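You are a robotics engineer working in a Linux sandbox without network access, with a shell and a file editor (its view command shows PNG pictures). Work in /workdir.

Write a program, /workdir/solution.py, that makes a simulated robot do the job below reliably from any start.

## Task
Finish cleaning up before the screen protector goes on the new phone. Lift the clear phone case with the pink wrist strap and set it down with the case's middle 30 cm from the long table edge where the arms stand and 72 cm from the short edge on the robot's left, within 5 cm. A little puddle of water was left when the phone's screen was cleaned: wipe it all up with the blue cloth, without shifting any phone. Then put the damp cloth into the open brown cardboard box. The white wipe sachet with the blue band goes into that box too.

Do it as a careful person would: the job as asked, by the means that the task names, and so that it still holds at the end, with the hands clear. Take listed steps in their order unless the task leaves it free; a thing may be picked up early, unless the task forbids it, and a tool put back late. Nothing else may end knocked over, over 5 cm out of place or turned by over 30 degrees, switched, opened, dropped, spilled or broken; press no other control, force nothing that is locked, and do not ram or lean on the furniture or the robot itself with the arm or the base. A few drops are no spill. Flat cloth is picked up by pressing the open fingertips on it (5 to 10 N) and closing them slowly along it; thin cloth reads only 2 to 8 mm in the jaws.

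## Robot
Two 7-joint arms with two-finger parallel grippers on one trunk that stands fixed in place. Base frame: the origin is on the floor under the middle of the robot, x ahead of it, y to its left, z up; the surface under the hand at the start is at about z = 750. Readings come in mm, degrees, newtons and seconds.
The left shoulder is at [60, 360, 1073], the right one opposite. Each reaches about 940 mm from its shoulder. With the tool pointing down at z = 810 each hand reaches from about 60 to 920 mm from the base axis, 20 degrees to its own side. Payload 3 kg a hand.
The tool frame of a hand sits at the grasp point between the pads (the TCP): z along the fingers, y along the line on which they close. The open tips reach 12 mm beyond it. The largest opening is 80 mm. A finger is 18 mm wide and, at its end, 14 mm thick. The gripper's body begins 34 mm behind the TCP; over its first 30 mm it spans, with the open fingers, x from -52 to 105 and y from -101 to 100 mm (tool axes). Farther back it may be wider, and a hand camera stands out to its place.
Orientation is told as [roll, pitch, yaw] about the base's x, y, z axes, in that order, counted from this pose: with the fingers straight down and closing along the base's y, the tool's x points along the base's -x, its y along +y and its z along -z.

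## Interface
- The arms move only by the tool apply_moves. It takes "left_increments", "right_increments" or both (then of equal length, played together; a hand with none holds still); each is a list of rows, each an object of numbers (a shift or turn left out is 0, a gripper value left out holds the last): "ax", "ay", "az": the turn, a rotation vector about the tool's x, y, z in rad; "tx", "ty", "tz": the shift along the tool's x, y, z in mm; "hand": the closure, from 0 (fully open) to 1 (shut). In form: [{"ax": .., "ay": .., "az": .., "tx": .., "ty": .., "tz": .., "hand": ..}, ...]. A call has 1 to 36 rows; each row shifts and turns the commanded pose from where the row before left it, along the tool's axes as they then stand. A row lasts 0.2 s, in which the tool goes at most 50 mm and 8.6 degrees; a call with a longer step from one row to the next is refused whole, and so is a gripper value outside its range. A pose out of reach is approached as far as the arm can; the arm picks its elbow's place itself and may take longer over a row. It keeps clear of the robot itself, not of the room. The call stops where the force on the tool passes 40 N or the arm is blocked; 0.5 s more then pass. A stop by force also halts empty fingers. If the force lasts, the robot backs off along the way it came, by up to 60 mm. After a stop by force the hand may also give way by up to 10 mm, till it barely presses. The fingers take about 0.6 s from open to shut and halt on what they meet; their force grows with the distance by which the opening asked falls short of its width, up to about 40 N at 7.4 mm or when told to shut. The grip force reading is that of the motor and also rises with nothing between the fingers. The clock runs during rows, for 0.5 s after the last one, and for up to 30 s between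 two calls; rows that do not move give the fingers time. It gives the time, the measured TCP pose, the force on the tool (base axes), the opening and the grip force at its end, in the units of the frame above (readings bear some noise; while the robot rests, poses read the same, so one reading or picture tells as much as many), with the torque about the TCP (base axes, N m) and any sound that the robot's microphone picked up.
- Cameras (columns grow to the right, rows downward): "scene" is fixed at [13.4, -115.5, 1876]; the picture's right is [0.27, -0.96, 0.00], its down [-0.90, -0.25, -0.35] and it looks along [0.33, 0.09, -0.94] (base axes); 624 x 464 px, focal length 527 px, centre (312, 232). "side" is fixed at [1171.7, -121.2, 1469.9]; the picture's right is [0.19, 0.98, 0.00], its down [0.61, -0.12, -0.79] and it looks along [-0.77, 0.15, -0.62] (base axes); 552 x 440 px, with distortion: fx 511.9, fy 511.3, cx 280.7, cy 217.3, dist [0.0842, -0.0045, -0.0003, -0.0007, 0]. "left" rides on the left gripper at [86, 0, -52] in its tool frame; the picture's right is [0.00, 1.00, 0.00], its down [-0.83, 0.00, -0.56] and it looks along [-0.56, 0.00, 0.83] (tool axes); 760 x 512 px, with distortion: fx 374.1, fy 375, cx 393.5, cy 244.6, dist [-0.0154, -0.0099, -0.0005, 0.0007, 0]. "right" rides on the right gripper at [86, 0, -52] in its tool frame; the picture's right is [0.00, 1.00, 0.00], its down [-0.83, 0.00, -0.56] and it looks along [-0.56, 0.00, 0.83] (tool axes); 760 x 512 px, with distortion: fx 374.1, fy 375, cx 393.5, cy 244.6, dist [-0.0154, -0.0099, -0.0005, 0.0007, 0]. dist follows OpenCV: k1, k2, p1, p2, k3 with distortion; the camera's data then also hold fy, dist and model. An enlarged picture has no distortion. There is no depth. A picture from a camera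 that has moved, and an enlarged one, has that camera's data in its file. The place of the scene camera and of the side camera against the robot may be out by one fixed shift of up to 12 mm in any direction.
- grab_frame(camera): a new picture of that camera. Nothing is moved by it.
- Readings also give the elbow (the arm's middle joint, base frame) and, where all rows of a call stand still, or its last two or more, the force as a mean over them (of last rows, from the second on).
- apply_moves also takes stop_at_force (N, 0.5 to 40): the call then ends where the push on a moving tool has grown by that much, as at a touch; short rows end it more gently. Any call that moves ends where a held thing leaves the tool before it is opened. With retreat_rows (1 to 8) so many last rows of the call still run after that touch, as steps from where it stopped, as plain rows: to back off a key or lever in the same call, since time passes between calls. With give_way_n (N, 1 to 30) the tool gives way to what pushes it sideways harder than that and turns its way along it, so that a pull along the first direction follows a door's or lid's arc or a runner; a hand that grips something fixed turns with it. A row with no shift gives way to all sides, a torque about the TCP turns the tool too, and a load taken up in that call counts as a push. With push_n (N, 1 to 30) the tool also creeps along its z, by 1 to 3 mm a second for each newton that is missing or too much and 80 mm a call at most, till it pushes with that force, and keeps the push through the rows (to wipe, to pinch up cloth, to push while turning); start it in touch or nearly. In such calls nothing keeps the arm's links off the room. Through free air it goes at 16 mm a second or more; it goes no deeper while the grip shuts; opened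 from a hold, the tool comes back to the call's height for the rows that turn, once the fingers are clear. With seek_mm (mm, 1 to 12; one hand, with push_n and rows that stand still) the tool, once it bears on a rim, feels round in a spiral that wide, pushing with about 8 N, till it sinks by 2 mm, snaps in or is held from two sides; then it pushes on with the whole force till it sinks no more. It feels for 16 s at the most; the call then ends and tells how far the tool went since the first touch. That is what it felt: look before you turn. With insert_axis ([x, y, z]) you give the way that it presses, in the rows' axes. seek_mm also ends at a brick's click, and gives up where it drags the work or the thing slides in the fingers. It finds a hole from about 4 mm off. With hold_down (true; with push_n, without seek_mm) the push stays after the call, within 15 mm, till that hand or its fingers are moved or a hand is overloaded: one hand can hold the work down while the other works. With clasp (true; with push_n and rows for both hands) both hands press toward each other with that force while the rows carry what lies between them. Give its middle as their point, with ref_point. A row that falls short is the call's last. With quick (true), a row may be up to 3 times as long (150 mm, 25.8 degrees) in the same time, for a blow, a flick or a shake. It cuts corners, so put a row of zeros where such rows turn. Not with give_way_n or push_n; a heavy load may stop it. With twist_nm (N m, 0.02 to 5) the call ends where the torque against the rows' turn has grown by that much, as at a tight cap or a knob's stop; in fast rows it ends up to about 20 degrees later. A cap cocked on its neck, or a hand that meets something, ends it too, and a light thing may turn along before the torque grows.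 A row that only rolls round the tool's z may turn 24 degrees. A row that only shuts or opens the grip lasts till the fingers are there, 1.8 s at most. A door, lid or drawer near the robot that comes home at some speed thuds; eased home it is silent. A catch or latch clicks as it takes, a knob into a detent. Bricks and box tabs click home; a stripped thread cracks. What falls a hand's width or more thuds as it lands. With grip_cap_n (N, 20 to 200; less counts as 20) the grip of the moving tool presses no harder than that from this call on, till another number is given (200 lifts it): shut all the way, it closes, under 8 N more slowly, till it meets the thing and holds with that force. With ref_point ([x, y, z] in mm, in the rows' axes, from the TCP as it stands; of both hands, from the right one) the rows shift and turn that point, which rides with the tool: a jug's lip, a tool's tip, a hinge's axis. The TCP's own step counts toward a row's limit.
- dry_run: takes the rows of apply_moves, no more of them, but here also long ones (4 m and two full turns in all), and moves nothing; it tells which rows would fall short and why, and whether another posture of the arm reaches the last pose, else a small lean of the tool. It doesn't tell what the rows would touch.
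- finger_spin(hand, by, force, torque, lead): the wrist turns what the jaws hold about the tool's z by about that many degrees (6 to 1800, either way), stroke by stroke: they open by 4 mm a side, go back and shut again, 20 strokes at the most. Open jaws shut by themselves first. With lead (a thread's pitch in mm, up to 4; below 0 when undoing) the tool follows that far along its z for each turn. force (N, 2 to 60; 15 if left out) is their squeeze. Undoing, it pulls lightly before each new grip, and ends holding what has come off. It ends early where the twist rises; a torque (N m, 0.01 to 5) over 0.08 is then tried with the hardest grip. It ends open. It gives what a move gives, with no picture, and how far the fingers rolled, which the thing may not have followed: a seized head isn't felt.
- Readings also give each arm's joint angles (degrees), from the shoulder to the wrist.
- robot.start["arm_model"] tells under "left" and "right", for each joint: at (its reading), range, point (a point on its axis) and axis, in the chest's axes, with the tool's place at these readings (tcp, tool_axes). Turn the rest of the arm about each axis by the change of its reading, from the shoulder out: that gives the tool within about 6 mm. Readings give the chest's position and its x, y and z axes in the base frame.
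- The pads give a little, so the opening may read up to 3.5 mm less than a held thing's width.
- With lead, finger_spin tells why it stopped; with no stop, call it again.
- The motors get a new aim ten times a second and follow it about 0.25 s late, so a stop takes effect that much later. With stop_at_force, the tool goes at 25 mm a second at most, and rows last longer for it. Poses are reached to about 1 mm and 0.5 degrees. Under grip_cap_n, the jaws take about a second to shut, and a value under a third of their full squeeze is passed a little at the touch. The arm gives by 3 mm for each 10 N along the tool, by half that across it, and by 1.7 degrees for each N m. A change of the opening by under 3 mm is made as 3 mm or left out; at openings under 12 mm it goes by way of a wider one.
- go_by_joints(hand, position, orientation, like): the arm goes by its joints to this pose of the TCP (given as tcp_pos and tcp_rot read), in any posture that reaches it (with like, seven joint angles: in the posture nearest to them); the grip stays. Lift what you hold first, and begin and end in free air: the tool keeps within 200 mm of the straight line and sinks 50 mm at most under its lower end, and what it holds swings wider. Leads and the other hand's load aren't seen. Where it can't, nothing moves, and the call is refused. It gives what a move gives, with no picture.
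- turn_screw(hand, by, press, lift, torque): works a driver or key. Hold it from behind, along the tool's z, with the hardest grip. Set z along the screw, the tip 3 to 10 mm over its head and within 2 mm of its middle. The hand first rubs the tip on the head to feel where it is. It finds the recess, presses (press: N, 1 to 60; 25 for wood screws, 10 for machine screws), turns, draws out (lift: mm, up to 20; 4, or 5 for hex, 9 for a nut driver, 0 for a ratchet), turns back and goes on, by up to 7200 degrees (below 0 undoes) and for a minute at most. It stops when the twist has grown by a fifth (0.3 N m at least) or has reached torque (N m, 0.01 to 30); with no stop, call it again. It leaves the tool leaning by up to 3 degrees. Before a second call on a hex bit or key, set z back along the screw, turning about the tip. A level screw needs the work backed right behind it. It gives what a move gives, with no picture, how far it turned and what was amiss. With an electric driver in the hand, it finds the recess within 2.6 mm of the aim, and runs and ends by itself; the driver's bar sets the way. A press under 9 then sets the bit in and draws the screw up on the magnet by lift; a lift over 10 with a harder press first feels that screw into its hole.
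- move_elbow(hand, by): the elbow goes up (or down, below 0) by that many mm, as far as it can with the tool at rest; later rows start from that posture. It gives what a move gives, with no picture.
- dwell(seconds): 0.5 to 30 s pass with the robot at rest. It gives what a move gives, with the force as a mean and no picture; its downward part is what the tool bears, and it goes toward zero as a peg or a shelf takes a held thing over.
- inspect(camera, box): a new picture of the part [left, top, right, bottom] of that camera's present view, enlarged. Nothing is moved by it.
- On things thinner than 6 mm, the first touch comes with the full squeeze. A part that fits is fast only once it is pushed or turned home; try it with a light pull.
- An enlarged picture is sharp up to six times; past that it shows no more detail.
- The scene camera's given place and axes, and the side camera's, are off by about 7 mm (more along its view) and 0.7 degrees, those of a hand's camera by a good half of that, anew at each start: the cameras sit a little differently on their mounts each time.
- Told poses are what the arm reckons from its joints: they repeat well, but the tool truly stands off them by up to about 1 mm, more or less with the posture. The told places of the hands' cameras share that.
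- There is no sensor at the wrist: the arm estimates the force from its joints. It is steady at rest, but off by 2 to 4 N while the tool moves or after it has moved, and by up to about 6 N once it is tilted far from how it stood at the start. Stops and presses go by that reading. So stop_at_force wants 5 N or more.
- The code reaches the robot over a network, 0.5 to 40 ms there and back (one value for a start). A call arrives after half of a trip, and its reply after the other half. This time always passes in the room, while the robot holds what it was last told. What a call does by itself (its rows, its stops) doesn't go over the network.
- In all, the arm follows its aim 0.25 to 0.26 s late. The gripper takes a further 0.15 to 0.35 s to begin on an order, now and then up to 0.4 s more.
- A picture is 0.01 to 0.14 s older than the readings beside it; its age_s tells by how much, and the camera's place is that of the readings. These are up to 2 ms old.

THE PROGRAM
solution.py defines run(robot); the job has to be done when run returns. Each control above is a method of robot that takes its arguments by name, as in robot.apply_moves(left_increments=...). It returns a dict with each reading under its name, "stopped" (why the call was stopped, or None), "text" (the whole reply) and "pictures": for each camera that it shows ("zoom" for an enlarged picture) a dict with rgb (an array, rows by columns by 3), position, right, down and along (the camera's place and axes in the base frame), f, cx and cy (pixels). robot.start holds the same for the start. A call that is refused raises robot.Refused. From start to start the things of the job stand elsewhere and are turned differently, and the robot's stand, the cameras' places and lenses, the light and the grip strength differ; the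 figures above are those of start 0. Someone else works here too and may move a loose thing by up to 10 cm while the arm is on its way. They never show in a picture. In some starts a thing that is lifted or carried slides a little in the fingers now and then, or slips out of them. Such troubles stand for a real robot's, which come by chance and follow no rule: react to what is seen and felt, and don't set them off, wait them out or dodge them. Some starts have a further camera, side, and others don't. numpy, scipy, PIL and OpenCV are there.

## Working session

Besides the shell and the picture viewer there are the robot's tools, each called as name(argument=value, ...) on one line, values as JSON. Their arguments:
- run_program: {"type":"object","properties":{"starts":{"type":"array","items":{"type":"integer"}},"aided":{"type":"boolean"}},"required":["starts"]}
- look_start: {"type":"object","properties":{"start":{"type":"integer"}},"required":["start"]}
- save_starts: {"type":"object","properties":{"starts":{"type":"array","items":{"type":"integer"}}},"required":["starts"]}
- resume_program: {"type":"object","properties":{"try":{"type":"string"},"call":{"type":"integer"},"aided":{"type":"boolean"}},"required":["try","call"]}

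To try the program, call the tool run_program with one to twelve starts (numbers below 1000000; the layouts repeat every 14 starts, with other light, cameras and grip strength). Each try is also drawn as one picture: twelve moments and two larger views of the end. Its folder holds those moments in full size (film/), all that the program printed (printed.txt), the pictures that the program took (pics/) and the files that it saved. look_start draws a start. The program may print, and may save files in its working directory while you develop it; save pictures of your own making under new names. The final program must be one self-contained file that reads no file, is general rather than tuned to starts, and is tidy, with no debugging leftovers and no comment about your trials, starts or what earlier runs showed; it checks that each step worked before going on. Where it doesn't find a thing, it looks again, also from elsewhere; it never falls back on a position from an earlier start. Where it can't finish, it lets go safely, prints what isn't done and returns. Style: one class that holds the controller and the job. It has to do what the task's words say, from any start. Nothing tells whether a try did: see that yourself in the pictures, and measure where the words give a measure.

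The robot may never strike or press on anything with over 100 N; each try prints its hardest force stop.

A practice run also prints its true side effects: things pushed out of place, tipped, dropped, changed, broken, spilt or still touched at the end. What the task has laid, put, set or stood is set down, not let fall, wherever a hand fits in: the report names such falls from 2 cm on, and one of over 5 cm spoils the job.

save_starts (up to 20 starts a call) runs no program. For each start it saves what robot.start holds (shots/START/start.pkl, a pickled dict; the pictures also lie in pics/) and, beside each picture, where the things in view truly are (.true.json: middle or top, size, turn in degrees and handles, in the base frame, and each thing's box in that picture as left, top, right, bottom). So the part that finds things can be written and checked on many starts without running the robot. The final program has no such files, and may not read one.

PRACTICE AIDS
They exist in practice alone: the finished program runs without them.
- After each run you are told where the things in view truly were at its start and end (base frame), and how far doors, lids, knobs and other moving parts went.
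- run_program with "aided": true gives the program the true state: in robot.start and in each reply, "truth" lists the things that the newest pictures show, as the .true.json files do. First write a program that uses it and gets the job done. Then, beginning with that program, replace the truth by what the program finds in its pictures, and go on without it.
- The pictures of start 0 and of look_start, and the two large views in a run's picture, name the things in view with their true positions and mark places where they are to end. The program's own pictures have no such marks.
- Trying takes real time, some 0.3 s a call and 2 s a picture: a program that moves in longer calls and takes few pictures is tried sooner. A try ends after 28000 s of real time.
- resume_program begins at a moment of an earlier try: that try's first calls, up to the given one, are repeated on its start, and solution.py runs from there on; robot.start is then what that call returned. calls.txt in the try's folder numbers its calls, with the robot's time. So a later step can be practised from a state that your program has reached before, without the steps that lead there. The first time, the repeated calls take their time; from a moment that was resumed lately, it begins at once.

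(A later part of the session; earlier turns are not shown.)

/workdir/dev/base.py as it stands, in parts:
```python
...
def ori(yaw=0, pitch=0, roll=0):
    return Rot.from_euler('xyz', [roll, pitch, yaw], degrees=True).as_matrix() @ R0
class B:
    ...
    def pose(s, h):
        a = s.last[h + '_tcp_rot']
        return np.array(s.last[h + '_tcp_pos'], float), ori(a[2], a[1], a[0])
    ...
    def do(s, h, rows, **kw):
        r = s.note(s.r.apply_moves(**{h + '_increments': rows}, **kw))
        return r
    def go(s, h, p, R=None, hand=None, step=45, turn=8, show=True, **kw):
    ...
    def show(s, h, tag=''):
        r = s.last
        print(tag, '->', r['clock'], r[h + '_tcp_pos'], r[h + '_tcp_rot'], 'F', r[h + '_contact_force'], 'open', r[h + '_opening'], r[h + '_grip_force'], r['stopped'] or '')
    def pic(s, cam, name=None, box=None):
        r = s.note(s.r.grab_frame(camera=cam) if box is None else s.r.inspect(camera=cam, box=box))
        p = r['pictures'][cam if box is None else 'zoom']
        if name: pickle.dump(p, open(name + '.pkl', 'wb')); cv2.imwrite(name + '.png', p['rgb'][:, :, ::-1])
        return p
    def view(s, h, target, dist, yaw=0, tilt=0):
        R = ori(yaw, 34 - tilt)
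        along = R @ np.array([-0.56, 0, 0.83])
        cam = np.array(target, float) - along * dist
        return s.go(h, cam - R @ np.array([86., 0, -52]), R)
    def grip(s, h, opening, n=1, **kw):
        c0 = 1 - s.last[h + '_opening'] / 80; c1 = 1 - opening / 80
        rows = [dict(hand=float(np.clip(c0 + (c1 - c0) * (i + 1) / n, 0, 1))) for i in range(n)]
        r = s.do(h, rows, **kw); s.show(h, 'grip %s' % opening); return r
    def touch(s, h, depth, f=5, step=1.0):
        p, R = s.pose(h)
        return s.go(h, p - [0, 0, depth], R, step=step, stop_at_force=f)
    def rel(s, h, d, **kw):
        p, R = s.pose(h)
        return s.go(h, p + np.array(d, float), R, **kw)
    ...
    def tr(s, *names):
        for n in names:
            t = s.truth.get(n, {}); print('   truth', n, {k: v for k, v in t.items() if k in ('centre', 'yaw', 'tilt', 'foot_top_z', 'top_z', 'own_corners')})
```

```bash
cd /workdir; cut -c1-170 runs/009_start2/printed.txt | head -32
```

```text
== 0 axis 90 push 8 n 8 -> 8.6 [333.9, -318.4, 762.5] [-0.2, -0.2, 4.3] F [1.5, -1.6, 0.4] open 69.0 0.1 stopped in row 4 (right hand): the force on the tool passed its l
  tq [0.2, 0.03, 0.0] rel [-1.1  0.4 11.5] tilt 0 ft [750.0, 753.0] open 69.0 gf 0.1
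grip 50 -> 9.6 [333.5, -318.7, 762.6] [-0.1, 0.0, 4.4] F [1.3, -1.8, -0.3] open 69.0 0.1 stopped in row 2 (right hand): the force on the tool passed its limit at 40 N (th
   rel [-1.5  0.6 11.6] tilt 0 ft [750.0, 753.0] open 69.0 gf 0.1
   rel [-1.2 -0.1 41.5] tilt 0 ft [750.0, 753.0] open 69.0 gf 0.1 None
   rel [ -1.4   0.4 141.2] tilt 0 ft [750.0, 753.0] open 69.0 gf 0.0 None
   rel [ 0.3  0.  14.8] tilt 0 ft [750.0, 753.0] open 69.0 gf 0.0 None
== 1 axis 0 push 8 n 8 -> 21.1 [334.1, -318.2, 762.5] [0.1, 0.0, 94.0] F [0.5, -1.3, -0.2] open 64.1 0.1 stopped in row 5 (right hand): the force on the tool passed its l
  tq [0.19, -0.07, 0.04] rel [-0.1 -0.9 11.5] tilt 0 ft [750.0, 753.0] open 64.1 gf 0.1
grip 45 -> 22.0 [334.1, -317.7, 762.4] [0.0, 0.0, 94.0] F [-0.2, -0.5, 1.1] open 58.9 0.1 stopped in row 3 (right hand): the force on the tool passed its limit at 40 N (t
   rel [ 0.4 -0.9 11.4] tilt 0 ft [750.0, 753.0] open 58.9 gf 0.1
   rel [-0.2 -1.  41.9] tilt 0 ft [750.0, 753.0] open 58.9 gf 0.1 None
   rel [  1.   -0.7 141.4] tilt 0 ft [750.0, 753.0] open 58.9 gf 0.1 None
   rel [-1.1 -1.  13.4] tilt 0 ft [750.0, 753.0] open 58.9 gf 0.1 None
== 2 axis 90 push 8 n 1 -> 33.8 [334.8, -318.2, 762.3] [0.0, 0.2, 4.1] F [0.2, -0.2, 11.1] open 69.0 0.1 
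  tq [-0.22, -0.04, 0.06] rel [-0.3  0.2 11.3] tilt 0 ft [750.0, 753.0] open 69.0 gf 0.1
grip 0 -> 34.7 [334.3, -318.7, 762.4] [0.0, 0.2, 4.1] F [1.1, -1.6, 0.3] open 63.8 0.0 stopped in row 1 (right hand): the force on the tool passed its limit at 40 N (the 
   rel [-0.8  0.6 11.4] tilt 0 ft [750.0, 753.0] open 63.8 gf 0.0
   rel [-0.5  0.6 41.2] tilt 0 ft [750.0, 753.0] open 63.8 gf 0.0 None
   rel [-6.00e-01  1.00e-01  1.41e+02] tilt 0 ft [750.0, 753.0] open 63.8 gf 0.0 None
   rel [ 0.3  1.1 14.4] tilt 0 ft [750.0, 753.0] open 63.8 gf 0.0 None
== 3 axis 0 push 8 n 1 -> 46.8 [334.4, -318.6, 762.3] [0.0, 0.0, 93.9] F [-2.1, -0.7, 8.4] open 63.8 0.1 
  tq [0.18, -0.35, 0.09] rel [-0.6 -0.6 11.3] tilt 0 ft [750.0, 753.0] open 63.8 gf 0.1
grip 0 -> 48.2 [334.2, -317.7, 762.9] [-0.1, 0.1, 93.9] F [0.0, -1.1, 1.6] open 48.7 0.0 stopped in row 1 (right hand): the force on the tool passed its limit at 40 N (th
   rel [ 1.3 -0.7  8.9] tilt 8 ft [749.0, 759.0] open 48.7 gf 0.0
   rel [ 1.1 -0.6 41.3] tilt 0 ft [750.0, 753.0] open 48.7 gf 0.1 None
   rel [  1.2  -1.8 141.2] tilt 0 ft [750.0, 753.0] open 48.7 gf 0.1 None
   rel [ 0.9  1.4 14.3] tilt 0 ft [750.0, 753.0] open 48.7 gf 0.0 None
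== 4 axis 90 push 3 n 8 -> 61.1 [334.4, -319.0, 762.5] [0.0, 0.1, 4.0] F [1.0, -1.9, 4.1] open 68.7 0.0 
  tq [0.37, 0.04, 0.05] rel [-0.6 -0.  11.5] tilt 0 ft [750.0, 753.0] open 68.7 gf 0.0
grip 50 -> 62.8 [334.3, -319.5, 763.4] [0.0, 0.0, 3.9] F [0.4, -1.5, 4.2] open 53.1 2.7 stopped in row 7 (right hand): the force on the tool passed its limit at 40 N (the
   rel [-0.7  0.5 10.4] tilt 4 ft [749.0, 756.0] open 53.1 gf 2.7
```

```bash
cd /workdir; cat > dev/e6.py <<'E'
def run(robot):
    b = B(robot); h = 'right'; S = 'wet wipe sachet'
    def where():
        t = b.truth[S]; p, R = b.pose(h)
        return 'rel %s tilt %s ft %s open %s gf %s' % (np.round(R.T @ (np.array(t['centre']) - p), 1), t['tilt'], t['foot_top_z'], b.last[h + '_opening'], b.last[h + '_grip_force'])
    def st(): return '%s %s F%s %s' % (b.last[h + '_tcp_pos'], b.last[h + '_tcp_rot'], b.last[h + '_contact_force'][2], (b.last['stopped'] or '')[:70])
    for k, (axis, gap, n) in enumerate([(90, .4, 8), (0, .4, 8), (90, .4, 1), (0, .4, 1), (90, 1.0, 1), (0, 1.0, 1), (90, .7, 1), (0, .7, 1)]):
        W = 55 if axis == 90 else 50
        for z in (785, 768, 766):
            c = np.array(b.truth[S]['centre']); yaw = (b.truth[S]['yaw'] + axis + 80) % 180 - 80
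            b.go(h, [c[0], c[1], z], ori(yaw), hand=1 - (W + 14) / 80, show=False)
        print('==', k, axis, gap, n, st())
        p, R = b.pose(h); b.go(h, p - [0, 0, 8], R, step=0.5, stop_at_force=5, show=False); print('  t', st())
        z0 = b.pose(h)[0][2]
        for i in range(3):
            p, R = b.pose(h)
            if i and abs(p[2] - z0 - gap) < 0.16: break
            b.go(h, [p[0], p[1], z0 + gap], ori(yaw), show=False); print('  u', st())
        c0 = 1 - b.last[h + '_opening'] / 80; c1 = 1 - (W - 5) / 80
        b.do(h, [dict(hand=1.0)] if n == 1 else [dict(hand=c0 + (c1 - c0) * (i + 1) / n) for i in range(n)], grip_cap_n=20)
        print('  g', st(), where())
        r = b.rel(h, [0, 0, 130], step=35, show=False); print('  ', where(), r['stopped'])
        r = b.go(h, [335, -318, 765], step=30, show=False); print('  ', where(), r['stopped'])
        b.do(h, [dict(hand=1 - (W + 14) / 80)])
E
cat dev/base.py dev/e6.py > solution.py
```

```text
(no output)
```

run_program(starts=[2], aided=true)

```text
start 2: the program ran to its end; ended at 119 s after 82 calls; force stops 0; side effects: none; picture: runs/010_start2/film.png
truly, at the start (base frame, mm): clear phone case middle [572.0, 234.0, 758.0], turned -133.0 degrees; clear middle patch top [500.0, -370.0, 750.0], turned -90.0 degrees; wet wipe sachet middle [335.0, -318.0, 751.0], turned -86.0 degrees; open cardboard box middle [536.0, -150.0, 815.0], turned -175.0 degrees; microfibre cloth middle [344.0, 218.0, 751.0], its own corners [[262.0, 288.0, 751.0], [274.0, 141.0, 751.0], [421.0, 149.0, 751.0], [409.0, 296.0, 751.0]], 100% lying open; strap collar middle [647.0, 158.0, 756.0], turned to -0.8 degrees (shut -95.0, open 95.0); wrist strap middle [643.0, 103.0, 754.0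]; screen protector middle [536.0, 254.0, 751.0], turned -170.0 degrees; backing film middle [540.0, 255.0, 751.0], turned -170.0 degrees; paper sleeve middle [534.0, 269.0, 752.0]
truly, at the end (base frame, mm): clear phone case middle [572.0, 234.0, 758.0], turned -133.0 degrees; clear middle patch top [500.0, -370.0, 750.0], turned -90.0 degrees; wet wipe sachet middle [327.0, -384.0, 751.0], turned 97.0 degrees; open cardboard box middle [536.0, -150.0, 815.0], turned -175.0 degrees; microfibre cloth middle [344.0, 218.0, 751.0], its own corners [[262.0, 288.0, 751.0], [274.0, 141.0, 751.0], [421.0, 149.0, 751.0], [409.0, 296.0, 751.0]], 100% lying open; card holder middle [461.0, -557.0, 752.0], turned -92.0 degrees; new phone middle [400.0, 50.0, 755.0], turned -90.0 degrees; felt squeegee middle [759.0, -285.0, 753.0], turned -78.0 degrees; strap collar middle [647.0, 158.0, 756.0], turned to -0.8 degrees (shut -95.0, open 95.0); wrist strap middle [643.0, 103.0, 754.0]; screen protector middle [536.0, 254.0, 751.0], turned -170.0 degrees; backing film middle [540.0, 255.0, 751.0], turned -170.0 degrees; paper sleeve middle [534.0, 269.0, 752.0]
truly, parts that move: strap collar turns from -95 (shut) to 95 (open) degrees: -0.8 at the start, -0.8 to -0.8 on the way, -0.8 at the end
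0] F0.4 
  g [336.5, -317.1, 762.7] [-0.3, 0.0, 94.0] F0.3  rel [-0.1  0.6 11.7] tilt 0 ft [750.0, 753.0] open 49.0 gf 18.2
   rel [ 0.1  0.4 11.2] tilt 0 ft [783.0, 786.0] open 49.0 gf 17.4 None
   rel [-0.2 -0.1 11.3] tilt 0 ft [753.0, 756.0] open 49.0 gf 18.4 None
== 4 90 1.0 1 [335.0, -318.8, 765.7] [-0.4, -0.3, 4.2] F0.5 
  t [334.7, -319.2, 762.5] [-0.3, -0.3, 4.2] F2.8 stopped in row 8 (right hand): the force on the tool changed by as muc
  u [335.3, -318.7, 764.0] [0.2, 0.2, 4.2] F-0.3 
  u [334.9, -318.9, 763.0] [0.0, -0.3, 3.8] F0.6 
  u [335.5, -318.6, 763.9] [-0.1, 0.2, 3.8] F-0.2 
  g [334.4, -318.6, 765.0] [0.0, -0.1, 3.7] F4.5  rel [-0.5 -1.4 14. ] tilt 0 ft [750.0, 753.0] open 0.0 gf 0.9
   rel [ 0.3 -1.6 44.8] tilt 0 ft [750.0, 753.0] open 0.0 gf 0.0 None
   rel [ 0.2 -2.1 14.6] tilt 0 ft [750.0, 753.0] open 0.0 gf 0.1 None
== 5 0 1.0 1 [335.4, -320.3, 766.1] [0.1, -0.3, 94.1] F-0.3 
  t [334.9, -319.9, 762.5] [0.1, -0.3, 94.1] F0.1 stopped in row 9 (right hand): the force on the tool changed by as muc
  u [334.9, -320.1, 763.6] [0.1, 0.2, 94.2] F-0.7 
  g [333.4, -319.9, 764.8] [0.5, 0.2, 94.0] F18.5  rel [0.8 4.4 9.8] tilt 12 ft [749.0, 762.0] open 38.9 gf 17.5
   rel [-0.1  9.8 41.1] tilt 0 ft [750.0, 753.0] open 14.2 gf 0.0 None
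   rel [ 2.   9.9 13.6] tilt 0 ft [750.0, 753.0] open 0.0 gf 30.1 None
== 6 90 0.7 1 [308.7, -322.0, 766.3] [-0.1, -0.1, 2.8] F0.0 
  t [308.6, -322.2, 762.4] [-0.1, 0.0, 2.8] F0.5 stopped in row 10 (right hand): the force on the tool changed by as mu
  u [308.8, -322.1, 763.1] [0.4, 0.0, 2.9] F0.2 
  g [308.6, -323.5, 765.7] [0.9, -0.3, 2.9] F4.7 stopped in row 1 (right hand): the held thing left the tool; the comma rel [ 0.3  6.4 10.8] tilt 9 ft [749.0, 760.0] open 40.0 gf 4.3
   rel [ -8.8 -34.9  97.8] tilt 180 ft [750.0, 753.0] open 0.0 gf 29.0 None
   rel [ 18.1 -37.6  12.2] tilt 179 ft [750.0, 753.0] open 0.0 gf 29.2 None
== 7 0 0.7 1 [323.2, -384.6, 766.0] [0.2, 0.2, 95.9] F0.7 
  t [323.8, -384.7, 762.5] [0.2, 0.2, 95.9] F0.8 stopped in row 8 (right hand): the force on the tool changed by as muc
  u [323.8, -385.4, 763.1] [0.2, 0.2, 95.9] F-0.4 
  g [323.6, -384.6, 763.1] [-0.2, -0.1, 96.3] F-0.1  rel [ 0.5 -0.3 12.1] tilt 180 ft [750.0, 753.0] open 49.0 gf 18.0
   rel [-0.5 -3.8 43.5] tilt 180 ft [750.0, 753.0] open 29.3 gf 0.0 stopped in row 2 (right hand): the held thing left the tool; the commanded pose is now the measured one
   rel [64.5 14.6 13.8] tilt 180 ft [750.0, 753.0] open 0.0 gf 18.8 None
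```

```bash
cd /workdir; cut -c1-150 runs/010_start2/printed.txt | head -40
```

```text
== 0 90 0.4 8 [334.8, -317.3, 766.2] [-0.1, -0.1, 4.1] F0.4 
  t [335.0, -317.4, 762.5] [0.0, -0.1, 4.0] F2.3 stopped in row 8 (right hand): the force on the tool changed by as muc
  u [335.0, -317.4, 762.5] [0.0, -0.1, 4.0] F2.1 
  u [335.0, -317.2, 763.3] [0.0, 0.5, 4.1] F-0.2 
  u [335.3, -317.1, 763.5] [0.0, -0.1, 3.6] F-0.6 
  g [335.0, -316.9, 763.7] [-0.2, -0.1, 3.5] F4.6  rel [ 0.1 -2.1 11.7] tilt 2 ft [750.0, 754.0] open 50.2 gf 3.7
   rel [ 0.2 -2.6 43.9] tilt 0 ft [750.0, 753.0] open 49.3 gf 0.1 None
   rel [ 1.  -2.1 14.6] tilt 0 ft [750.0, 753.0] open 49.3 gf 0.0 None
== 1 0 0.4 8 [336.0, -320.4, 766.1] [0.0, 0.0, 93.8] F-0.2 
  t [335.1, -319.9, 762.5] [0.0, 0.0, 93.9] F-0.3 stopped in row 10 (right hand): the force on the tool changed by as mu
  u [335.2, -319.9, 762.5] [0.0, 0.0, 93.9] F-0.3 
  u [335.3, -319.8, 763.4] [0.0, 0.0, 93.9] F0.0 
  u [335.3, -320.1, 762.5] [-0.1, 0.0, 93.8] F-0.5 
  g [335.3, -320.0, 762.4] [0.0, 0.0, 94.3] F-0.5  rel [-0.   0.3 11.4] tilt 0 ft [750.0, 753.0] open 49.0 gf 18.0
   rel [ 0.   0.  11.3] tilt 0 ft [780.0, 782.0] open 49.0 gf 17.7 None
   rel [ 0.1 -0.1 10.7] tilt 0 ft [752.0, 755.0] open 49.0 gf 18.0 None
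== 2 90 0.4 1 [335.3, -317.6, 765.3] [-0.4, 0.2, 4.3] F0.5 
  t [334.5, -317.7, 762.6] [-0.4, 0.2, 4.2] F1.0 stopped in row 9 (right hand): the force on the tool changed by as muc
  u [334.4, -317.6, 762.5] [0.2, 0.2, 3.8] F0.6 
  u [334.5, -318.0, 763.7] [0.1, -0.4, 4.3] F-0.4 
  u [334.6, -317.7, 762.7] [-0.3, 0.2, 3.7] F-0.4 
  g [334.5, -317.7, 762.7] [-0.3, 0.2, 3.7] F-0.4  rel [-0.5 -0.3 10.7] tilt 0 ft [750.0, 753.0] open 54.2 gf 18.2
   rel [-0.7  0.2 11.2] tilt 0 ft [783.0, 786.0] open 54.2 gf 18.4 None
   rel [-0.3 -0.3 11.3] tilt 0 ft [753.0, 756.0] open 54.2 gf 18.2 None
== 3 0 0.4 1 [336.6, -316.8, 765.3] [0.2, -0.1, 94.0] F-0.1 
  t [336.5, -317.2, 762.3] [0.2, -0.1, 93.9] F-0.3 stopped in row 9 (right hand): the force on the tool changed by as muc
  u [336.5, -317.2, 762.4] [-0.3, 0.0, 94.0] F0.0 
  u [336.4, -317.0, 763.3] [0.3, -0.1, 94.0] F0.3 
  u [336.5, -317.1, 762.8] [-0.3, 0.0, 94.0] F0.4 
  g [336.5, -317.1, 762.7] [-0.3, 0.0, 94.0] F0.3  rel [-0.1  0.6 11.7] tilt 0 ft [750.0, 753.0] open 49.0 gf 18.2
   rel [ 0.1  0.4 11.2] tilt 0 ft [783.0, 786.0] open 49.0 gf 17.4 None
   rel [-0.2 -0.1 11.3] tilt 0 ft [753.0, 756.0] open 49.0 gf 18.4 None
== 4 90 1.0 1 [335.0, -318.8, 765.7] [-0.4, -0.3, 4.2] F0.5 
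  t [334.7, -319.2, 762.5] [-0.3, -0.3, 4.2] F2.8 stopped in row 8 (right hand): the force on the tool changed by as muc
  u [335.3, -318.7, 764.0] [0.2, 0.2, 4.2] F-0.3 
  u [334.9, -318.9, 763.0] [0.0, -0.3, 3.8] F0.6 
  u [335.5, -318.6, 763.9] [-0.1, 0.2, 3.8] F-0.2 
  g [334.4, -318.6, 765.0] [0.0, -0.1, 3.7] F4.5  rel [-0.5 -1.4 14. ] tilt 0 ft [750.0, 753.0] open 0.0 gf 0.9
   rel [ 0.3 -1.6 44.8] tilt 0 ft [750.0, 753.0] open 0.0 gf 0.0 None
   rel [ 0.2 -2.1 14.6] tilt 0 ft [750.0, 753.0] open 0.0 gf 0.1 None
```

```bash
cd /workdir; cat > dev/e6.py <<'E'
def run(robot):
    b = B(robot); h = 'right'; S = 'wet wipe sachet'
    def where():
        t = b.truth[S]; p, R = b.pose(h)
        return 'rel %s tilt %s open %s gf %s' % (np.round(R.T @ (np.array(t['centre']) - p), 1), t['tilt'], b.last[h + '_opening'], b.last[h + '_grip_force'])
    def st(): return '%s %s F%s %s' % (b.last[h + '_tcp_pos'][2], b.last[h + '_tcp_rot'][:2], b.last[h + '_contact_force'][2], (b.last['stopped'] or '')[30:60].replace('the force on the tool changed', ''))
    for k, (axis, under) in enumerate([(90, .6), (0, .6), (90, 1.0), (0, 1.0), (90, 1.6), (0, 1.6), (90, 2.2), (0, 2.2), (90, 1.0), (0, 1.0), (90, 1.6), (0, 1.6)]):
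        W = 55 if axis == 90 else 50
        for z in ((785, 768, 765) if k == 0 else (767, 765)):
            c = np.array(b.truth[S]['centre']); yaw = (b.truth[S]['yaw'] + axis + 80) % 180 - 80
            b.go(h, [c[0], c[1], z], ori(yaw), hand=1 - (W + 10) / 80, show=False)
        if k == 0: b.pic(h, 'z0', [280, 280, 500, 450])
        p, R = b.pose(h); b.go(h, p - [0, 0, 8], R, step=0.5, stop_at_force=5, show=False); print('==', k, axis, under, st())
        b.do(h, [dict(hand=1 - (W - under) / 80)], grip_cap_n=20)
        print('  g', st(), where())
        r = b.rel(h, [0, 0, 100], step=35, show=False); print('  ', where(), r['stopped'])
        r = b.go(h, [335, -318, 765], step=30, show=False); print('  ', where(), r['stopped'])
        b.do(h, [dict(hand=1 - (W + 20) / 80)])
E
cat dev/base.py dev/e6.py > solution.py; python3 - <<'E'
import cv2
print(cv2.imread('/workdir/runs/010_start2/film.png').shape)
E
ls runs/010_start2/film
```

```text
(1000, 1280, 3)
00_0s.png
01_13s.png
02_19s.png
03_29s.png
04_41s.png
05_53s.png
06_58s.png
07_71s.png
08_88s.png
09_101s.png
10_109s.png
11_119s.png
```

run_program(starts=[2], aided=true)

```text
start 2: the program ran to its end; ended at 128 s after 86 calls; force stops 0; side effects: none; picture: runs/011_start2/film.png
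truly, at the start (base frame, mm): clear phone case middle [572.0, 234.0, 758.0], turned -133.0 degrees; clear middle patch top [500.0, -370.0, 750.0], turned -90.0 degrees; wet wipe sachet middle [335.0, -318.0, 751.0], turned -86.0 degrees; open cardboard box middle [536.0, -150.0, 815.0], turned -175.0 degrees; microfibre cloth middle [344.0, 218.0, 751.0], its own corners [[262.0, 288.0, 751.0], [274.0, 141.0, 751.0], [421.0, 149.0, 751.0], [409.0, 296.0, 751.0]], 100% lying open; strap collar middle [647.0, 158.0, 756.0], turned to -0.8 degrees (shut -95.0, open 95.0); wrist strap middle [643.0, 103.0, 754.0]; screen protector middle [536.0, 254.0, 751.0], turned -170.0 degrees; backing film middle [540.0, 255.0, 751.0], turned -170.0 degrees; paper sleeve middle [534.0, 269.0, 752.0]
truly, at the end (base frame, mm): clear phone case middle [572.0, 234.0, 758.0], turned -133.0 degrees; clear middle patch top [500.0, -370.0, 750.0], turned -90.0 degrees; wet wipe sachet middle [335.0, -318.0, 751.0], turned -83.0 degrees; open cardboard box middle [536.0, -150.0, 815.0], turned -175.0 degrees; microfibre cloth middle [344.0, 218.0, 751.0], its own corners [[262.0, 288.0, 751.0], [274.0, 141.0, 751.0], [421.0, 149.0, 751.0], [409.0, 296.0, 751.0]], 100% lying open; card holder middle [461.0, -557.0, 752.0], turned -92.0 degrees; new phone middle [400.0, 50.0, 755.0], turned -90.0 degrees; felt squeegee middle [759.0, -285.0, 753.0], turned -78.0 degrees; strap collar middle [647.0, 158.0, 756.0], turned to -0.8 degrees (shut -95.0, open 95.0); wrist strap middle [643.0, 103.0, 754.0]; screen protector middle [536.0, 254.0, 751.0], turned -170.0 degrees; backing film middle [540.0, 255.0, 751.0], turned -170.0 degrees; paper sleeve middle [534.0, 269.0, 752.0]
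truly, parts that move: strap collar turns from -95 (shut) to 95 (open) degrees: -0.8 at the start, -0.8 to -0.8 on the way, -0.8 at the end
.4 None
== 2 90 1.0 762.5 [-0.2, 0.0] F1.6  
  g 762.7 [-0.3, 0.0] F1.8  the held thing left the tool; rel [-0.2  0.2 11.7] tilt 0 open 53.9 gf 36.8
   rel [-0.5 -5.2 45.2] tilt 0 open 53.9 gf 0.1 None
   rel [-0.2 -6.4 14.2] tilt 0 open 53.9 gf 0.1 None
== 3 0 1.0 762.4 [0.1, 0.0] F0.3 : the force on the tool change
  g 762.4 [0.1, 0.0] F-0.6  the held thing left the tool; rel [-0.8  0.5 11.4] tilt 0 open 48.7 gf 36.3
   rel [-0.7  0.1 10.9] tilt 0 open 48.7 gf 35.8 None
   rel [-0.6  0.2 10.9] tilt 0 open 48.7 gf 36.5 None
== 4 90 1.6 762.4 [0.0, 0.0] F0.2  
  g 762.4 [0.0, 0.0] F-0.3  rel [-0.1 -0.2 11.4] tilt 0 open 54.2 gf 18.2
   rel [-0.3 -0.2 10.5] tilt 0 open 54.2 gf 17.4 None
   rel [-0.2 -0.5 10.8] tilt 0 open 54.2 gf 17.9 None
== 5 0 1.6 762.4 [0.0, 0.1] F-0.8 : the force on the tool change
  g 762.4 [0.1, 0.1] F-0.5  rel [-0.9  0.4 11.4] tilt 0 open 49.0 gf 17.7
   rel [-0.6 -0.2 11. ] tilt 0 open 49.0 gf 17.6 None
   rel [-0.9  0.2 11.4] tilt 0 open 49.0 gf 17.9 None
== 6 90 2.2 762.2 [0.0, 0.4] F0.8  
  g 762.2 [0.0, 0.4] F0.5  rel [-0.4  0.2 11.2] tilt 0 open 54.2 gf 18.7
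   rel [-0.8  0.4 11.2] tilt 0 open 54.2 gf 18.4 None
   rel [-0.8 -0.5 11.4] tilt 0 open 54.2 gf 18.8 None
== 7 0 2.2 762.4 [0.0, -0.2] F0.0  
  g 762.6 [0.1, 0.2] F-0.3  rel [-0.5  0.2 11.6] tilt 0 open 49.0 gf 17.8
   rel [-0.5  0.4 11. ] tilt 0 open 49.0 gf 17.4 None
   rel [-0.8 -0.1 10.6] tilt 1 open 49.0 gf 16.6 None
== 8 90 1.0 762.5 [0.0, 0.0] F1.5  
  g 762.4 [0.0, 0.1] F-0.1  rel [-1.4  0.3 10.4] tilt 1 open 53.9 gf 36.3
   rel [-1.3 -0.5 10.5] tilt 1 open 53.9 gf 35.9 stopped in row 1 (right hand): the held thing left the tool; the commanded pose is now the measured one
   rel [-1.2 -0.1 10.9] tilt 1 open 53.9 gf 36.2 None
== 9 0 1.0 762.3 [-0.1, -0.2] F5.6  
  g 762.4 [-0.1, -0.2] F0.1  rel [-0.2  0.6 10.4] tilt 2 open 48.7 gf 35.8
   rel [ 1.2 -3.8 28.1] tilt 0 open 49.3 gf 0.1 stopped in row 1 (right hand): the held thing left the tool; the commanded pose is now the measured one
   rel [-0.6 -4.5 14.2] tilt 0 open 49.3 gf 0.0 None
== 10 90 1.6 762.3 [0.0, 0.0] F1.2  
  g 762.3 [0.0, 0.0] F0.1  rel [-1.1 -0.5 11.3] tilt 0 open 55.4 gf 0.1
   rel [-1.   0.4 10.4] tilt 0 open 54.2 gf 17.4 None
   rel [-0.6 -0.3 11.2] tilt 0 open 54.2 gf 17.0 None
== 11 0 1.6 762.5 [0.0, 0.1] F1.8  
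  g 762.5 [0.0, 0.1] F-0.7  rel [ 0.2 -0.4 10.5] tilt 0 open 49.0 gf 16.8
   rel [ 0.3 -0.1 10.9] tilt 0 open 49.0 gf 17.1 None
   rel [-0.2 -0.1 10.9] tilt 0 open 49.0 gf 17.2 None
```

```bash
cd /workdir; cut -c1-150 runs/011_start2/printed.txt | head -24
```

```text
== 0 90 0.6 762.4 [0.1, 0.1] F0.9 : the force on the tool change
  g 762.4 [0.0, 0.2] F0.2  rel [-0.  -0.5 11.4] tilt 0 open 54.8 gf 3.1
   rel [-0.1 -0.3 10.9] tilt 0 open 54.8 gf 2.9 None
   rel [ 0.3 -0.5 11.4] tilt 0 open 54.8 gf 2.3 None
== 1 0 0.6 762.6 [0.1, -0.2] F1.6  
  g 762.6 [0.1, -0.2] F1.5  the held thing left the tool; rel [ 0.4  0.4 11.6] tilt 0 open 48.7 gf 35.2
   rel [ 0.1  0.2 11.5] tilt 0 open 48.7 gf 34.3 None
   rel [-0.3  0.4 11. ] tilt 0 open 48.7 gf 34.4 None
== 2 90 1.0 762.5 [-0.2, 0.0] F1.6  
  g 762.7 [-0.3, 0.0] F1.8  the held thing left the tool; rel [-0.2  0.2 11.7] tilt 0 open 53.9 gf 36.8
   rel [-0.5 -5.2 45.2] tilt 0 open 53.9 gf 0.1 None
   rel [-0.2 -6.4 14.2] tilt 0 open 53.9 gf 0.1 None
== 3 0 1.0 762.4 [0.1, 0.0] F0.3 : the force on the tool change
  g 762.4 [0.1, 0.0] F-0.6  the held thing left the tool; rel [-0.8  0.5 11.4] tilt 0 open 48.7 gf 36.3
   rel [-0.7  0.1 10.9] tilt 0 open 48.7 gf 35.8 None
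   rel [-0.6  0.2 10.9] tilt 0 open 48.7 gf 36.5 None
== 4 90 1.6 762.4 [0.0, 0.0] F0.2  
  g 762.4 [0.0, 0.0] F-0.3  rel [-0.1 -0.2 11.4] tilt 0 open 54.2 gf 18.2
   rel [-0.3 -0.2 10.5] tilt 0 open 54.2 gf 17.4 None
   rel [-0.2 -0.5 10.8] tilt 0 open 54.2 gf 17.9 None
== 5 0 1.6 762.4 [0.0, 0.1] F-0.8 : the force on the tool change
  g 762.4 [0.1, 0.1] F-0.5  rel [-0.9  0.4 11.4] tilt 0 open 49.0 gf 17.7
   rel [-0.6 -0.2 11. ] tilt 0 open 49.0 gf 17.6 None
   rel [-0.9  0.2 11.4] tilt 0 open 49.0 gf 17.9 None
```

```bash
cd /workdir; cat > dev/e7.py <<'E'
def run(robot):
    b = B(robot); h = 'right'; S = 'wet wipe sachet'
    c = np.array(b.truth[S]['centre'])
    b.go(h, [c[0], c[1], 790], ori(0, -20), hand=1)
    c = np.array(b.truth[S]['centre'])
    b.go(h, [c[0] - 15, c[1], 772], ori(0, -20))
    b.touch(h, 14, step=0.5); b.tr(S)
    p, R = b.pose(h)
    b.go(h, p + [-40, 0, 0], R, step=5, push_n=3); b.tr(S)
    b.rel(h, [0, 0, 30])
    W = 55
    for z in (790, 768, 765):
        c = np.array(b.truth[S]['centre']); yaw = (b.truth[S]['yaw'] + 90 + 80) % 180 - 80
        b.go(h, [c[0] - 14, c[1], z], ori(yaw), hand=1 - (W + 12) / 80)
    b.touch(h, 8, step=0.5)
    b.do(h, [dict(hand=1.0), {}, {}], grip_cap_n=20); b.show(h)
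    b.rel(h, [0, 0, 190], step=20); b.tr(S)
    b.go(h, [536, -150, 950], ori(5), step=25)
    b.go(h, [536, -150, 856], ori(5), step=15); b.tr(S)
    b.grip(h, 66); b.do(h, [dict()] * 3); print(b.last['text'][-200:])
    b.rel(h, [0, 0, 100]); b.tr(S)
    b.view(h, [536, -150, 750], 400); b.pic(h, 'in')
E
cat dev/base.py dev/e7.py > solution.py; python3 - <<'E'
import cv2
a=cv2.imread('/workdir/runs/010_start2/film.png'); print(a.shape); cv2.imwrite('/workdir/view/a.png',a[520:])
E
```

```text
(1000, 1280, 3)
```

run_program(starts=[2], aided=true)

```text
start 2: the program ran to its end; ended at 30 s after 18 calls; force stops 0; side effects: none; picture: runs/012_start2/film.png
truly, at the start (base frame, mm): clear phone case middle [572.0, 234.0, 758.0], turned -133.0 degrees; clear middle patch top [500.0, -370.0, 750.0], turned -90.0 degrees; wet wipe sachet middle [335.0, -318.0, 751.0], turned -86.0 degrees; open cardboard box middle [536.0, -150.0, 815.0], turned -175.0 degrees; microfibre cloth middle [344.0, 218.0, 751.0], its own corners [[262.0, 288.0, 751.0], [274.0, 141.0, 751.0], [421.0, 149.0, 751.0], [409.0, 296.0, 751.0]], 100% lying open; strap collar middle [647.0, 158.0, 756.0], turned to -0.8 degrees (shut -95.0, open 95.0); wrist strap middle [643.0, 103.0, 754.0]; screen protector middle [536.0, 254.0, 751.0], turned -170.0 degrees; backing film middle [540.0, 255.0, 751.0], turned -170.0 degrees; paper sleeve middle [534.0, 269.0, 752.0]
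truly, at the end (base frame, mm): clear phone case middle [572.0, 234.0, 758.0], turned -133.0 degrees; clear middle patch top [500.0, -370.0, 750.0], turned -90.0 degrees; wet wipe sachet middle [334.0, -320.0, 751.0], turned -85.0 degrees; open cardboard box middle [566.0, -136.0, 815.0], turned -173.0 degrees; microfibre cloth middle [344.0, 218.0, 751.0], its own corners [[262.0, 288.0, 751.0], [274.0, 141.0, 751.0], [421.0, 149.0, 751.0], [409.0, 296.0, 751.0]], 100% lying open; fitting tray middle [785.0, -120.0, 756.0], turned -2.0 degrees; felt squeegee middle [759.0, -285.0, 753.0], turned -78.0 degrees; wrist strap middle [643.0, 103.0, 754.0]; new phone middle [400.0, 50.0, 755.0], turned -90.0 degrees; strap ring middle [640.0, 175.0, 756.0], turned to 0.1 degrees (shut -55.0, open 105.0); strap collar middle [647.0, 158.0, 756.0], turned to -0.8 degrees (shut -95.0, open 95.0); screen protector middle [536.0, 254.0, 751.0], turned -170.0 degrees; backing film middle [540.0, 255.0, 751.0], turned -170.0 degrees; paper sleeve middle [534.0, 269.0, 752.0]
truly, parts that move: strap collar turns from -95 (shut) to 95 (open) degrees: -0.8 at the start, -0.8 to -0.8 on the way, -0.8 at the end; strap ring turns from -55 (shut) to 105 (open) degrees: 0.1 at the start, 0.1 to 0.1 on the way, 0.1 at the end
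anged by as much as was asked; the commanded pose now lies on the row's line, as far along as the tool got
   truth wet wipe sachet {'centre': [335.0, -318.0, 751.0], 'yaw': -86.0, 'tilt': 0, 'foot_top_z': [750.0, 753.0]}
go [ 280.4 -316.6  767. ] -> 11.0 [285.8, -316.8, 764.6] [0.0, -19.7, 0.3] F [17.6, 0.3, 17.8] open 0.0 28.1 
   truth wet wipe sachet {'centre': [333.0, -318.0, 751.0], 'yaw': -86.0, 'tilt': 0, 'foot_top_z': [750.0, 753.0]}
go [ 285.8 -316.8  794.6] -> 11.7 [285.2, -317.1, 765.7] [0.0, -19.3, 0.3] F [0.4, -2.2, 0.4] open 0.0 29.0 
go [ 319. -318.  790.] -> 13.0 [319.8, -318.1, 790.4] [0.3, -0.1, 3.8] F [0.4, -0.4, 0.0] open 67.3 0.0 
go [ 319. -318.  768.] -> 13.7 [318.4, -318.5, 767.6] [-0.2, -0.2, 4.2] F [0.5, -0.9, 0.6] open 67.3 0.1 
go [ 319. -318.  765.] -> 14.5 [319.5, -317.4, 764.7] [-0.1, 0.3, 3.8] F [1.3, -1.2, 0.1] open 67.3 0.1 
go [ 319.5 -317.4  756.7] -> 16.7 [319.1, -317.7, 762.5] [-0.1, 0.2, 3.9] F [1.1, -1.4, 0.9] open 67.3 0.0 stopped in row 9 (right hand): the force on the tool changed by as much as was asked; the commanded pose now lies on the row's line, as far along as the tool got
 -> 18.7 [319.1, -317.7, 762.6] [-0.1, 0.2, 3.9] F [1.1, -1.3, 1.1] open 53.9 17.5 
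go [ 319.1 -317.7  952.6] -> 19.7 [319.3, -317.7, 790.9] [0.1, 0.2, 3.9] F [1.2, -2.4, 0.4] open 39.4 0.1 stopped in row 2 (right hand): the held thing left the tool; the commanded pose is now the measured one
   truth wet wipe sachet {'centre': [334.0, -320.0, 751.0], 'yaw': -85.0, 'tilt': 0, 'foot_top_z': [750.0, 753.0]}
go [ 536 -150  950] -> 22.8 [536.2, -149.7, 950.1] [-0.2, 0.0, 5.0] F [-0.1, -1.2, -0.9] open 0.0 29.4 
go [ 536 -150  856] -> 24.8 [536.2, -149.7, 856.3] [-0.1, 0.0, 5.0] F [1.1, -1.5, -0.7] open 0.0 29.5 
   truth wet wipe sachet {'centre': [334.0, -320.0, 751.0], 'yaw': -85.0, 'tilt': 0, 'foot_top_z': [750.0, 753.0]}
grip 66 -> 26.1 [536.1, -149.5, 856.4] [-0.1, -0.1, 5.0] F [1.2, -1.4, -0.7] open 65.8 0.1 
ight_elbow: [128.9, -126.1, 1290.1]
right joints allow a turn about the tool's z of: [140.0, -220.0]
chest position: [0.1, -0.0, 1073.1]
chest axes: [[1.0, 0.0, 0.0], [0.0, 1.0, 0.0], [0.0, 0.0, 1.0]]
go [ 536.1 -149.5  956.4] -> 28.4 [535.9, -150.6, 956.4] [-0.1, -0.2, 5.0] F [1.6, -0.1, -0.6] open 65.8 0.1 
   truth wet wipe sachet {'centre': [334.0, -320.0, 751.0], 'yaw': -85.0, 'tilt': 0, 'foot_top_z': [750.0, 753.0]}
go [ 578.2 -150.  1059.3] -> 29.9 [578.3, -150.0, 1059.1] [-0.1, 34.1, 0.1] F [0.5, 0.2, -0.6] open 65.8 0.0
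```

View /workdir/view/a.png

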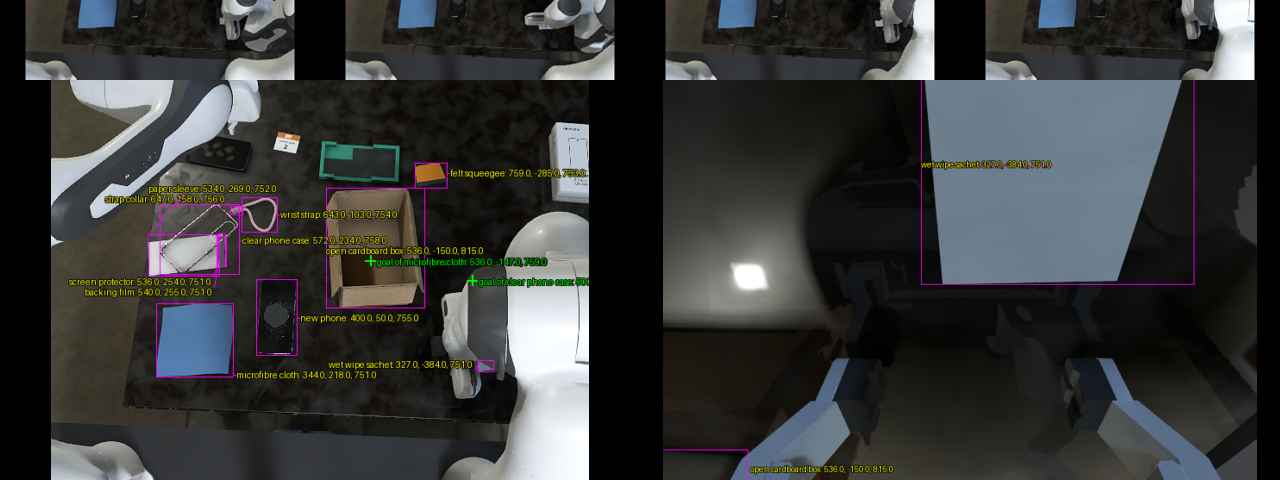

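```bash
cd /workdir; head -4 runs/012_start2/printed.txt | cut -c1-150; cat > dev/e6.py <<'E'
def run(robot):
    b = B(robot); h = 'right'; S = 'wet wipe sachet'
    def where():
        t = b.truth[S]; p, R = b.pose(h)
        return 'rel %s tilt %s open %s gf %s' % (np.round(R.T @ (np.array(t['centre']) - p), 1), t['tilt'], b.last[h + '_opening'], b.last[h + '_grip_force'])
    def st(): return '%s %s F%s %s' % (b.last[h + '_tcp_pos'][2], b.last[h + '_tcp_rot'][:2], b.last[h + '_contact_force'][2], (b.last['stopped'] or '').replace(': the force on the tool changed by as much as was asked', '')[27:70])
    for k, (axis, pre, off) in enumerate([(90, 1, 0), (0, 1, 0), (90, 2, 0), (0, 2, 0), (90, 1, 12), (0, 1, 12), (90, 2, 12), (0, 2, 12), (90, 3, 0), (0, 3, 12)]):
        W = 55 if axis == 90 else 50
        for z in ((785, 768, 765) if k == 0 else (767, 765)):
            c = np.array(b.truth[S]['centre']); yaw = (b.truth[S]['yaw'] + axis + 80) % 180 - 80
            b.go(h, np.array([c[0], c[1], z]) + off * ori(yaw)[:, 0], ori(yaw), hand=1 - (W + 12) / 80, show=False)
        p, R = b.pose(h); b.go(h, p - [0, 0, 8], R, step=0.5, stop_at_force=5, show=False); print('==', k, axis, pre, off, st())
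        b.do(h, [dict(hand=1 - (W + 4) / 80), {}] + [dict(tz=0.5)] * (2 * pre) + [{}]); print('  p', st())
        b.do(h, [dict(hand=1.0), {}, {}], grip_cap_n=20)
        print('  g', st(), where())
        r = b.do(h, [dict(tz=-5)] * 4 + [dict(tz=-40)] * 2 + [dict(tz=40), dict(tz=-40), dict(tz=40), dict(tz=-40)]); print('  ', where(), r['stopped'])
        r = b.go(h, [330, -350, 766], step=30, show=False); print('  ', where(), r['stopped'])
        b.do(h, [dict(hand=1 - (W + 20) / 80)])
    b.rel(h, [0, 0, 15], show=False)
    for f in (1, 2.5):
        c = np.array(b.truth[S]['centre'])
        b.go(h, [c[0], c[1], 775], ori(0), hand=1, show=False); b.go(h, [c[0], c[1], 768], ori(0), show=False)
        p, R = b.pose(h); b.go(h, p - [0, 0, 8], R, step=0.5, stop_at_force=5, show=False); print('drag', st(), where())
        b.do(h, [dict(tz=0.5)] * int(2 * f)); print(st())
        b.do(h, [dict(ty=-4)] * 8); print(st(), b.last[h + '_contact_force'], where())
        b.rel(h, [0, 0, 15], show=False)
E
cat dev/base.py dev/e6.py > solution.py
```

```text
go [ 335. -318.  790.] -> 5.0 [334.3, -318.7, 789.7] [-0.1, -20.6, -0.2] F [0.5, -2.8, -0.5] open 0.0 28.3 
go [ 320. -318.  772.] -> 5.8 [320.5, -317.9, 772.6] [-0.1, -19.4, 0.4] F [1.6, -2.3, 0.0] open 0.0 28.2 
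go [ 320.5 -317.9  758.6] -> 8.9 [320.4, -316.6, 767.0] [0.0, -19.3, 0.4] F [0.6, -2.1, 0.3] open 0.0 28.5 stopped in row 13 (right hand): the force o
   truth wet wipe sachet {'centre': [335.0, -318.0, 751.0], 'yaw': -86.0, 'tilt': 0, 'foot_top_z': [750.0, 753.0]}
```

run_program(starts=[2], aided=true)

```text
start 2: the program ran to its end; ended at 161 s after 94 calls; force stops 2, the hardest at 40 N; side effects: none; picture: runs/013_start2/film.png
truly, at the start (base frame, mm): clear phone case middle [572.0, 234.0, 758.0], turned -133.0 degrees; clear middle patch top [500.0, -370.0, 750.0], turned -90.0 degrees; wet wipe sachet middle [335.0, -318.0, 751.0], turned -86.0 degrees; open cardboard box middle [536.0, -150.0, 815.0], turned -175.0 degrees; microfibre cloth middle [344.0, 218.0, 751.0], its own corners [[262.0, 288.0, 751.0], [274.0, 141.0, 751.0], [421.0, 149.0, 751.0], [409.0, 296.0, 751.0]], 100% lying open; strap collar middle [647.0, 158.0, 756.0], turned to -0.8 degrees (shut -95.0, open 95.0); wrist strap middle [643.0, 103.0, 754.0]; screen protector middle [536.0, 254.0, 751.0], turned -170.0 degrees; backing film middle [540.0, 255.0, 751.0], turned -170.0 degrees; paper sleeve middle [534.0, 269.0, 752.0]
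truly, at the end (base frame, mm): clear phone case middle [572.0, 234.0, 758.0], turned -133.0 degrees; clear middle patch top [500.0, -370.0, 750.0], turned -90.0 degrees; wet wipe sachet middle [329.0, -388.0, 751.0], turned -87.0 degrees; open cardboard box middle [536.0, -150.0, 815.0], turned -175.0 degrees; microfibre cloth middle [344.0, 218.0, 751.0], its own corners [[262.0, 288.0, 751.0], [274.0, 141.0, 751.0], [421.0, 149.0, 751.0], [409.0, 296.0, 751.0]], 100% lying open; triangle card middle [419.0, -581.0, 751.0], turned -54.0 degrees; card holder middle [461.0, -557.0, 752.0], turned -92.0 degrees; strap collar middle [647.0, 158.0, 756.0], turned to -0.8 degrees (shut -95.0, open 95.0); wrist strap middle [643.0, 103.0, 754.0]; screen protector middle [536.0, 254.0, 751.0], turned -170.0 degrees; backing film middle [540.0, 255.0, 751.0], turned -170.0 degrees; felt squeegee middle [759.0, -285.0, 753.0], turned -78.0 degrees; paper sleeve middle [534.0, 269.0, 752.0]; new phone middle [400.0, 50.0, 755.0], turned -90.0 degrees
truly, parts that move: strap collar turns from -95 (shut) to 95 (open) degrees: -0.8 at the start, -0.8 to -0.8 on the way, -0.8 at the end
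 15.2] tilt 0 open 51.6 gf 0.2 None
== 4 90 1 12 762.6 [0.3, -0.1] F-0.2 d); the commanded pose now lies on the row'
  p 762.4 [0.0, -0.1] F4.9 
  g 762.4 [0.0, 0.0] F8.3  rel [-12.5  -0.7  10.4] tilt 1 open 54.2 gf 18.2
   rel [-13.6  -2.7  99.1] tilt 0 open 35.7 gf 0.1 stopped in row 9 (right hand): the held thing left the tool; the commanded pose is now the measured one
   rel [-0.7 -3.6 15.5] tilt 0 open 4.1 gf 0.1 None
== 5 0 1 12 762.6 [0.2, 0.0] F-0.7 d); the commanded pose now lies on the row'
  p 762.5 [0.1, 0.0] F1.2 
  g 762.5 [-0.1, 0.1] F4.4  rel [-11.6   0.1  10.5] tilt 1 open 49.0 gf 17.6
   rel [-12.2   0.3  10.4] tilt 1 open 49.0 gf 17.8 None
   rel [-12.    0.1  10.4] tilt 0 open 49.0 gf 18.0 None
== 6 90 2 12 762.5 [0.0, -0.1] F0.0 d); the commanded pose now lies on the row'
  p 762.5 [0.0, -0.2] F11.3 
  g 762.3 [-0.1, 0.0] F1.4 d): the force on the tool passed its limit  rel [-13.7  -0.6  10.3] tilt 1 open 54.8 gf 1.6
   rel [-13.3   0.   10.2] tilt 1 open 54.8 gf 1.1 None
   rel [-13.9  -0.3  10.6] tilt 1 open 54.8 gf 2.3 None
== 7 0 2 12 762.5 [0.1, -0.2] F-0.2 nd); the commanded pose now lies on the row
  p 762.4 [0.0, -0.1] F5.9 
  g 762.4 [0.0, 0.1] F3.4  rel [-11.9   0.1  11.4] tilt 0 open 49.0 gf 19.0
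   rel [-5.4  0.7 88.7] tilt 0 open 34.2 gf 0.1 stopped in row 10 (right hand): the held thing left the tool; the commanded pose is now the measured one
   rel [  4.8 -14.1  15.4] tilt 0 open 4.6 gf 0.0 None
== 8 90 3 0 762.5 [-0.3, 0.0] F-0.2 d); the commanded pose now lies on the row'
  p 762.2 [0.0, 0.0] F11.8 
  g 762.3 [0.0, -0.1] F6.2  rel [ 0.5 -0.2 10.3] tilt 1 open 54.2 gf 18.5
   rel [ 0.7 -0.4 11. ] tilt 1 open 54.2 gf 18.2 None
   rel [ 0.3 -0.4 10.6] tilt 1 open 54.2 gf 17.7 None
== 9 0 3 12 762.4 [0.0, 0.2] F0.7 d); the commanded pose now lies on the row'
  p 762.3 [0.0, 0.0] F13.0 
  g 762.4 [0.0, 0.0] F12.1  rel [-12.6   0.5  11.4] tilt 0 open 49.0 gf 18.8
   rel [-12.8   0.1  11.5] tilt 0 open 49.0 gf 17.8 None
   rel [-12.2   0.3  11.3] tilt 0 open 49.0 gf 17.4 None
drag 765.0 [-0.2, 0.0] F1.3 d); the commanded pose now lies on the row' rel [ 0.1 -0.4 14. ] tilt 0 open 0.0 gf 20.4
765.0 [-0.2, -0.1] F4.8 
764.9 [0.0, -0.1] F5.2  [-0.3, 2.6, 5.2] rel [-0.2 11.2 13.9] tilt 0 open 0.0 gf 20.4
drag 765.0 [0.0, 0.0] F-0.3 nd); the commanded pose now lies on the row rel [ 0.1  0.5 14. ] tilt 0 open 0.0 gf 20.4
764.9 [0.0, -0.1] F7.9 
764.8 [0.3, -0.2] F12.1  [1.0, 4.7, 12.1] rel [ 0.2  0.6 13.8] tilt 0 open 0.0 gf 20.4
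```

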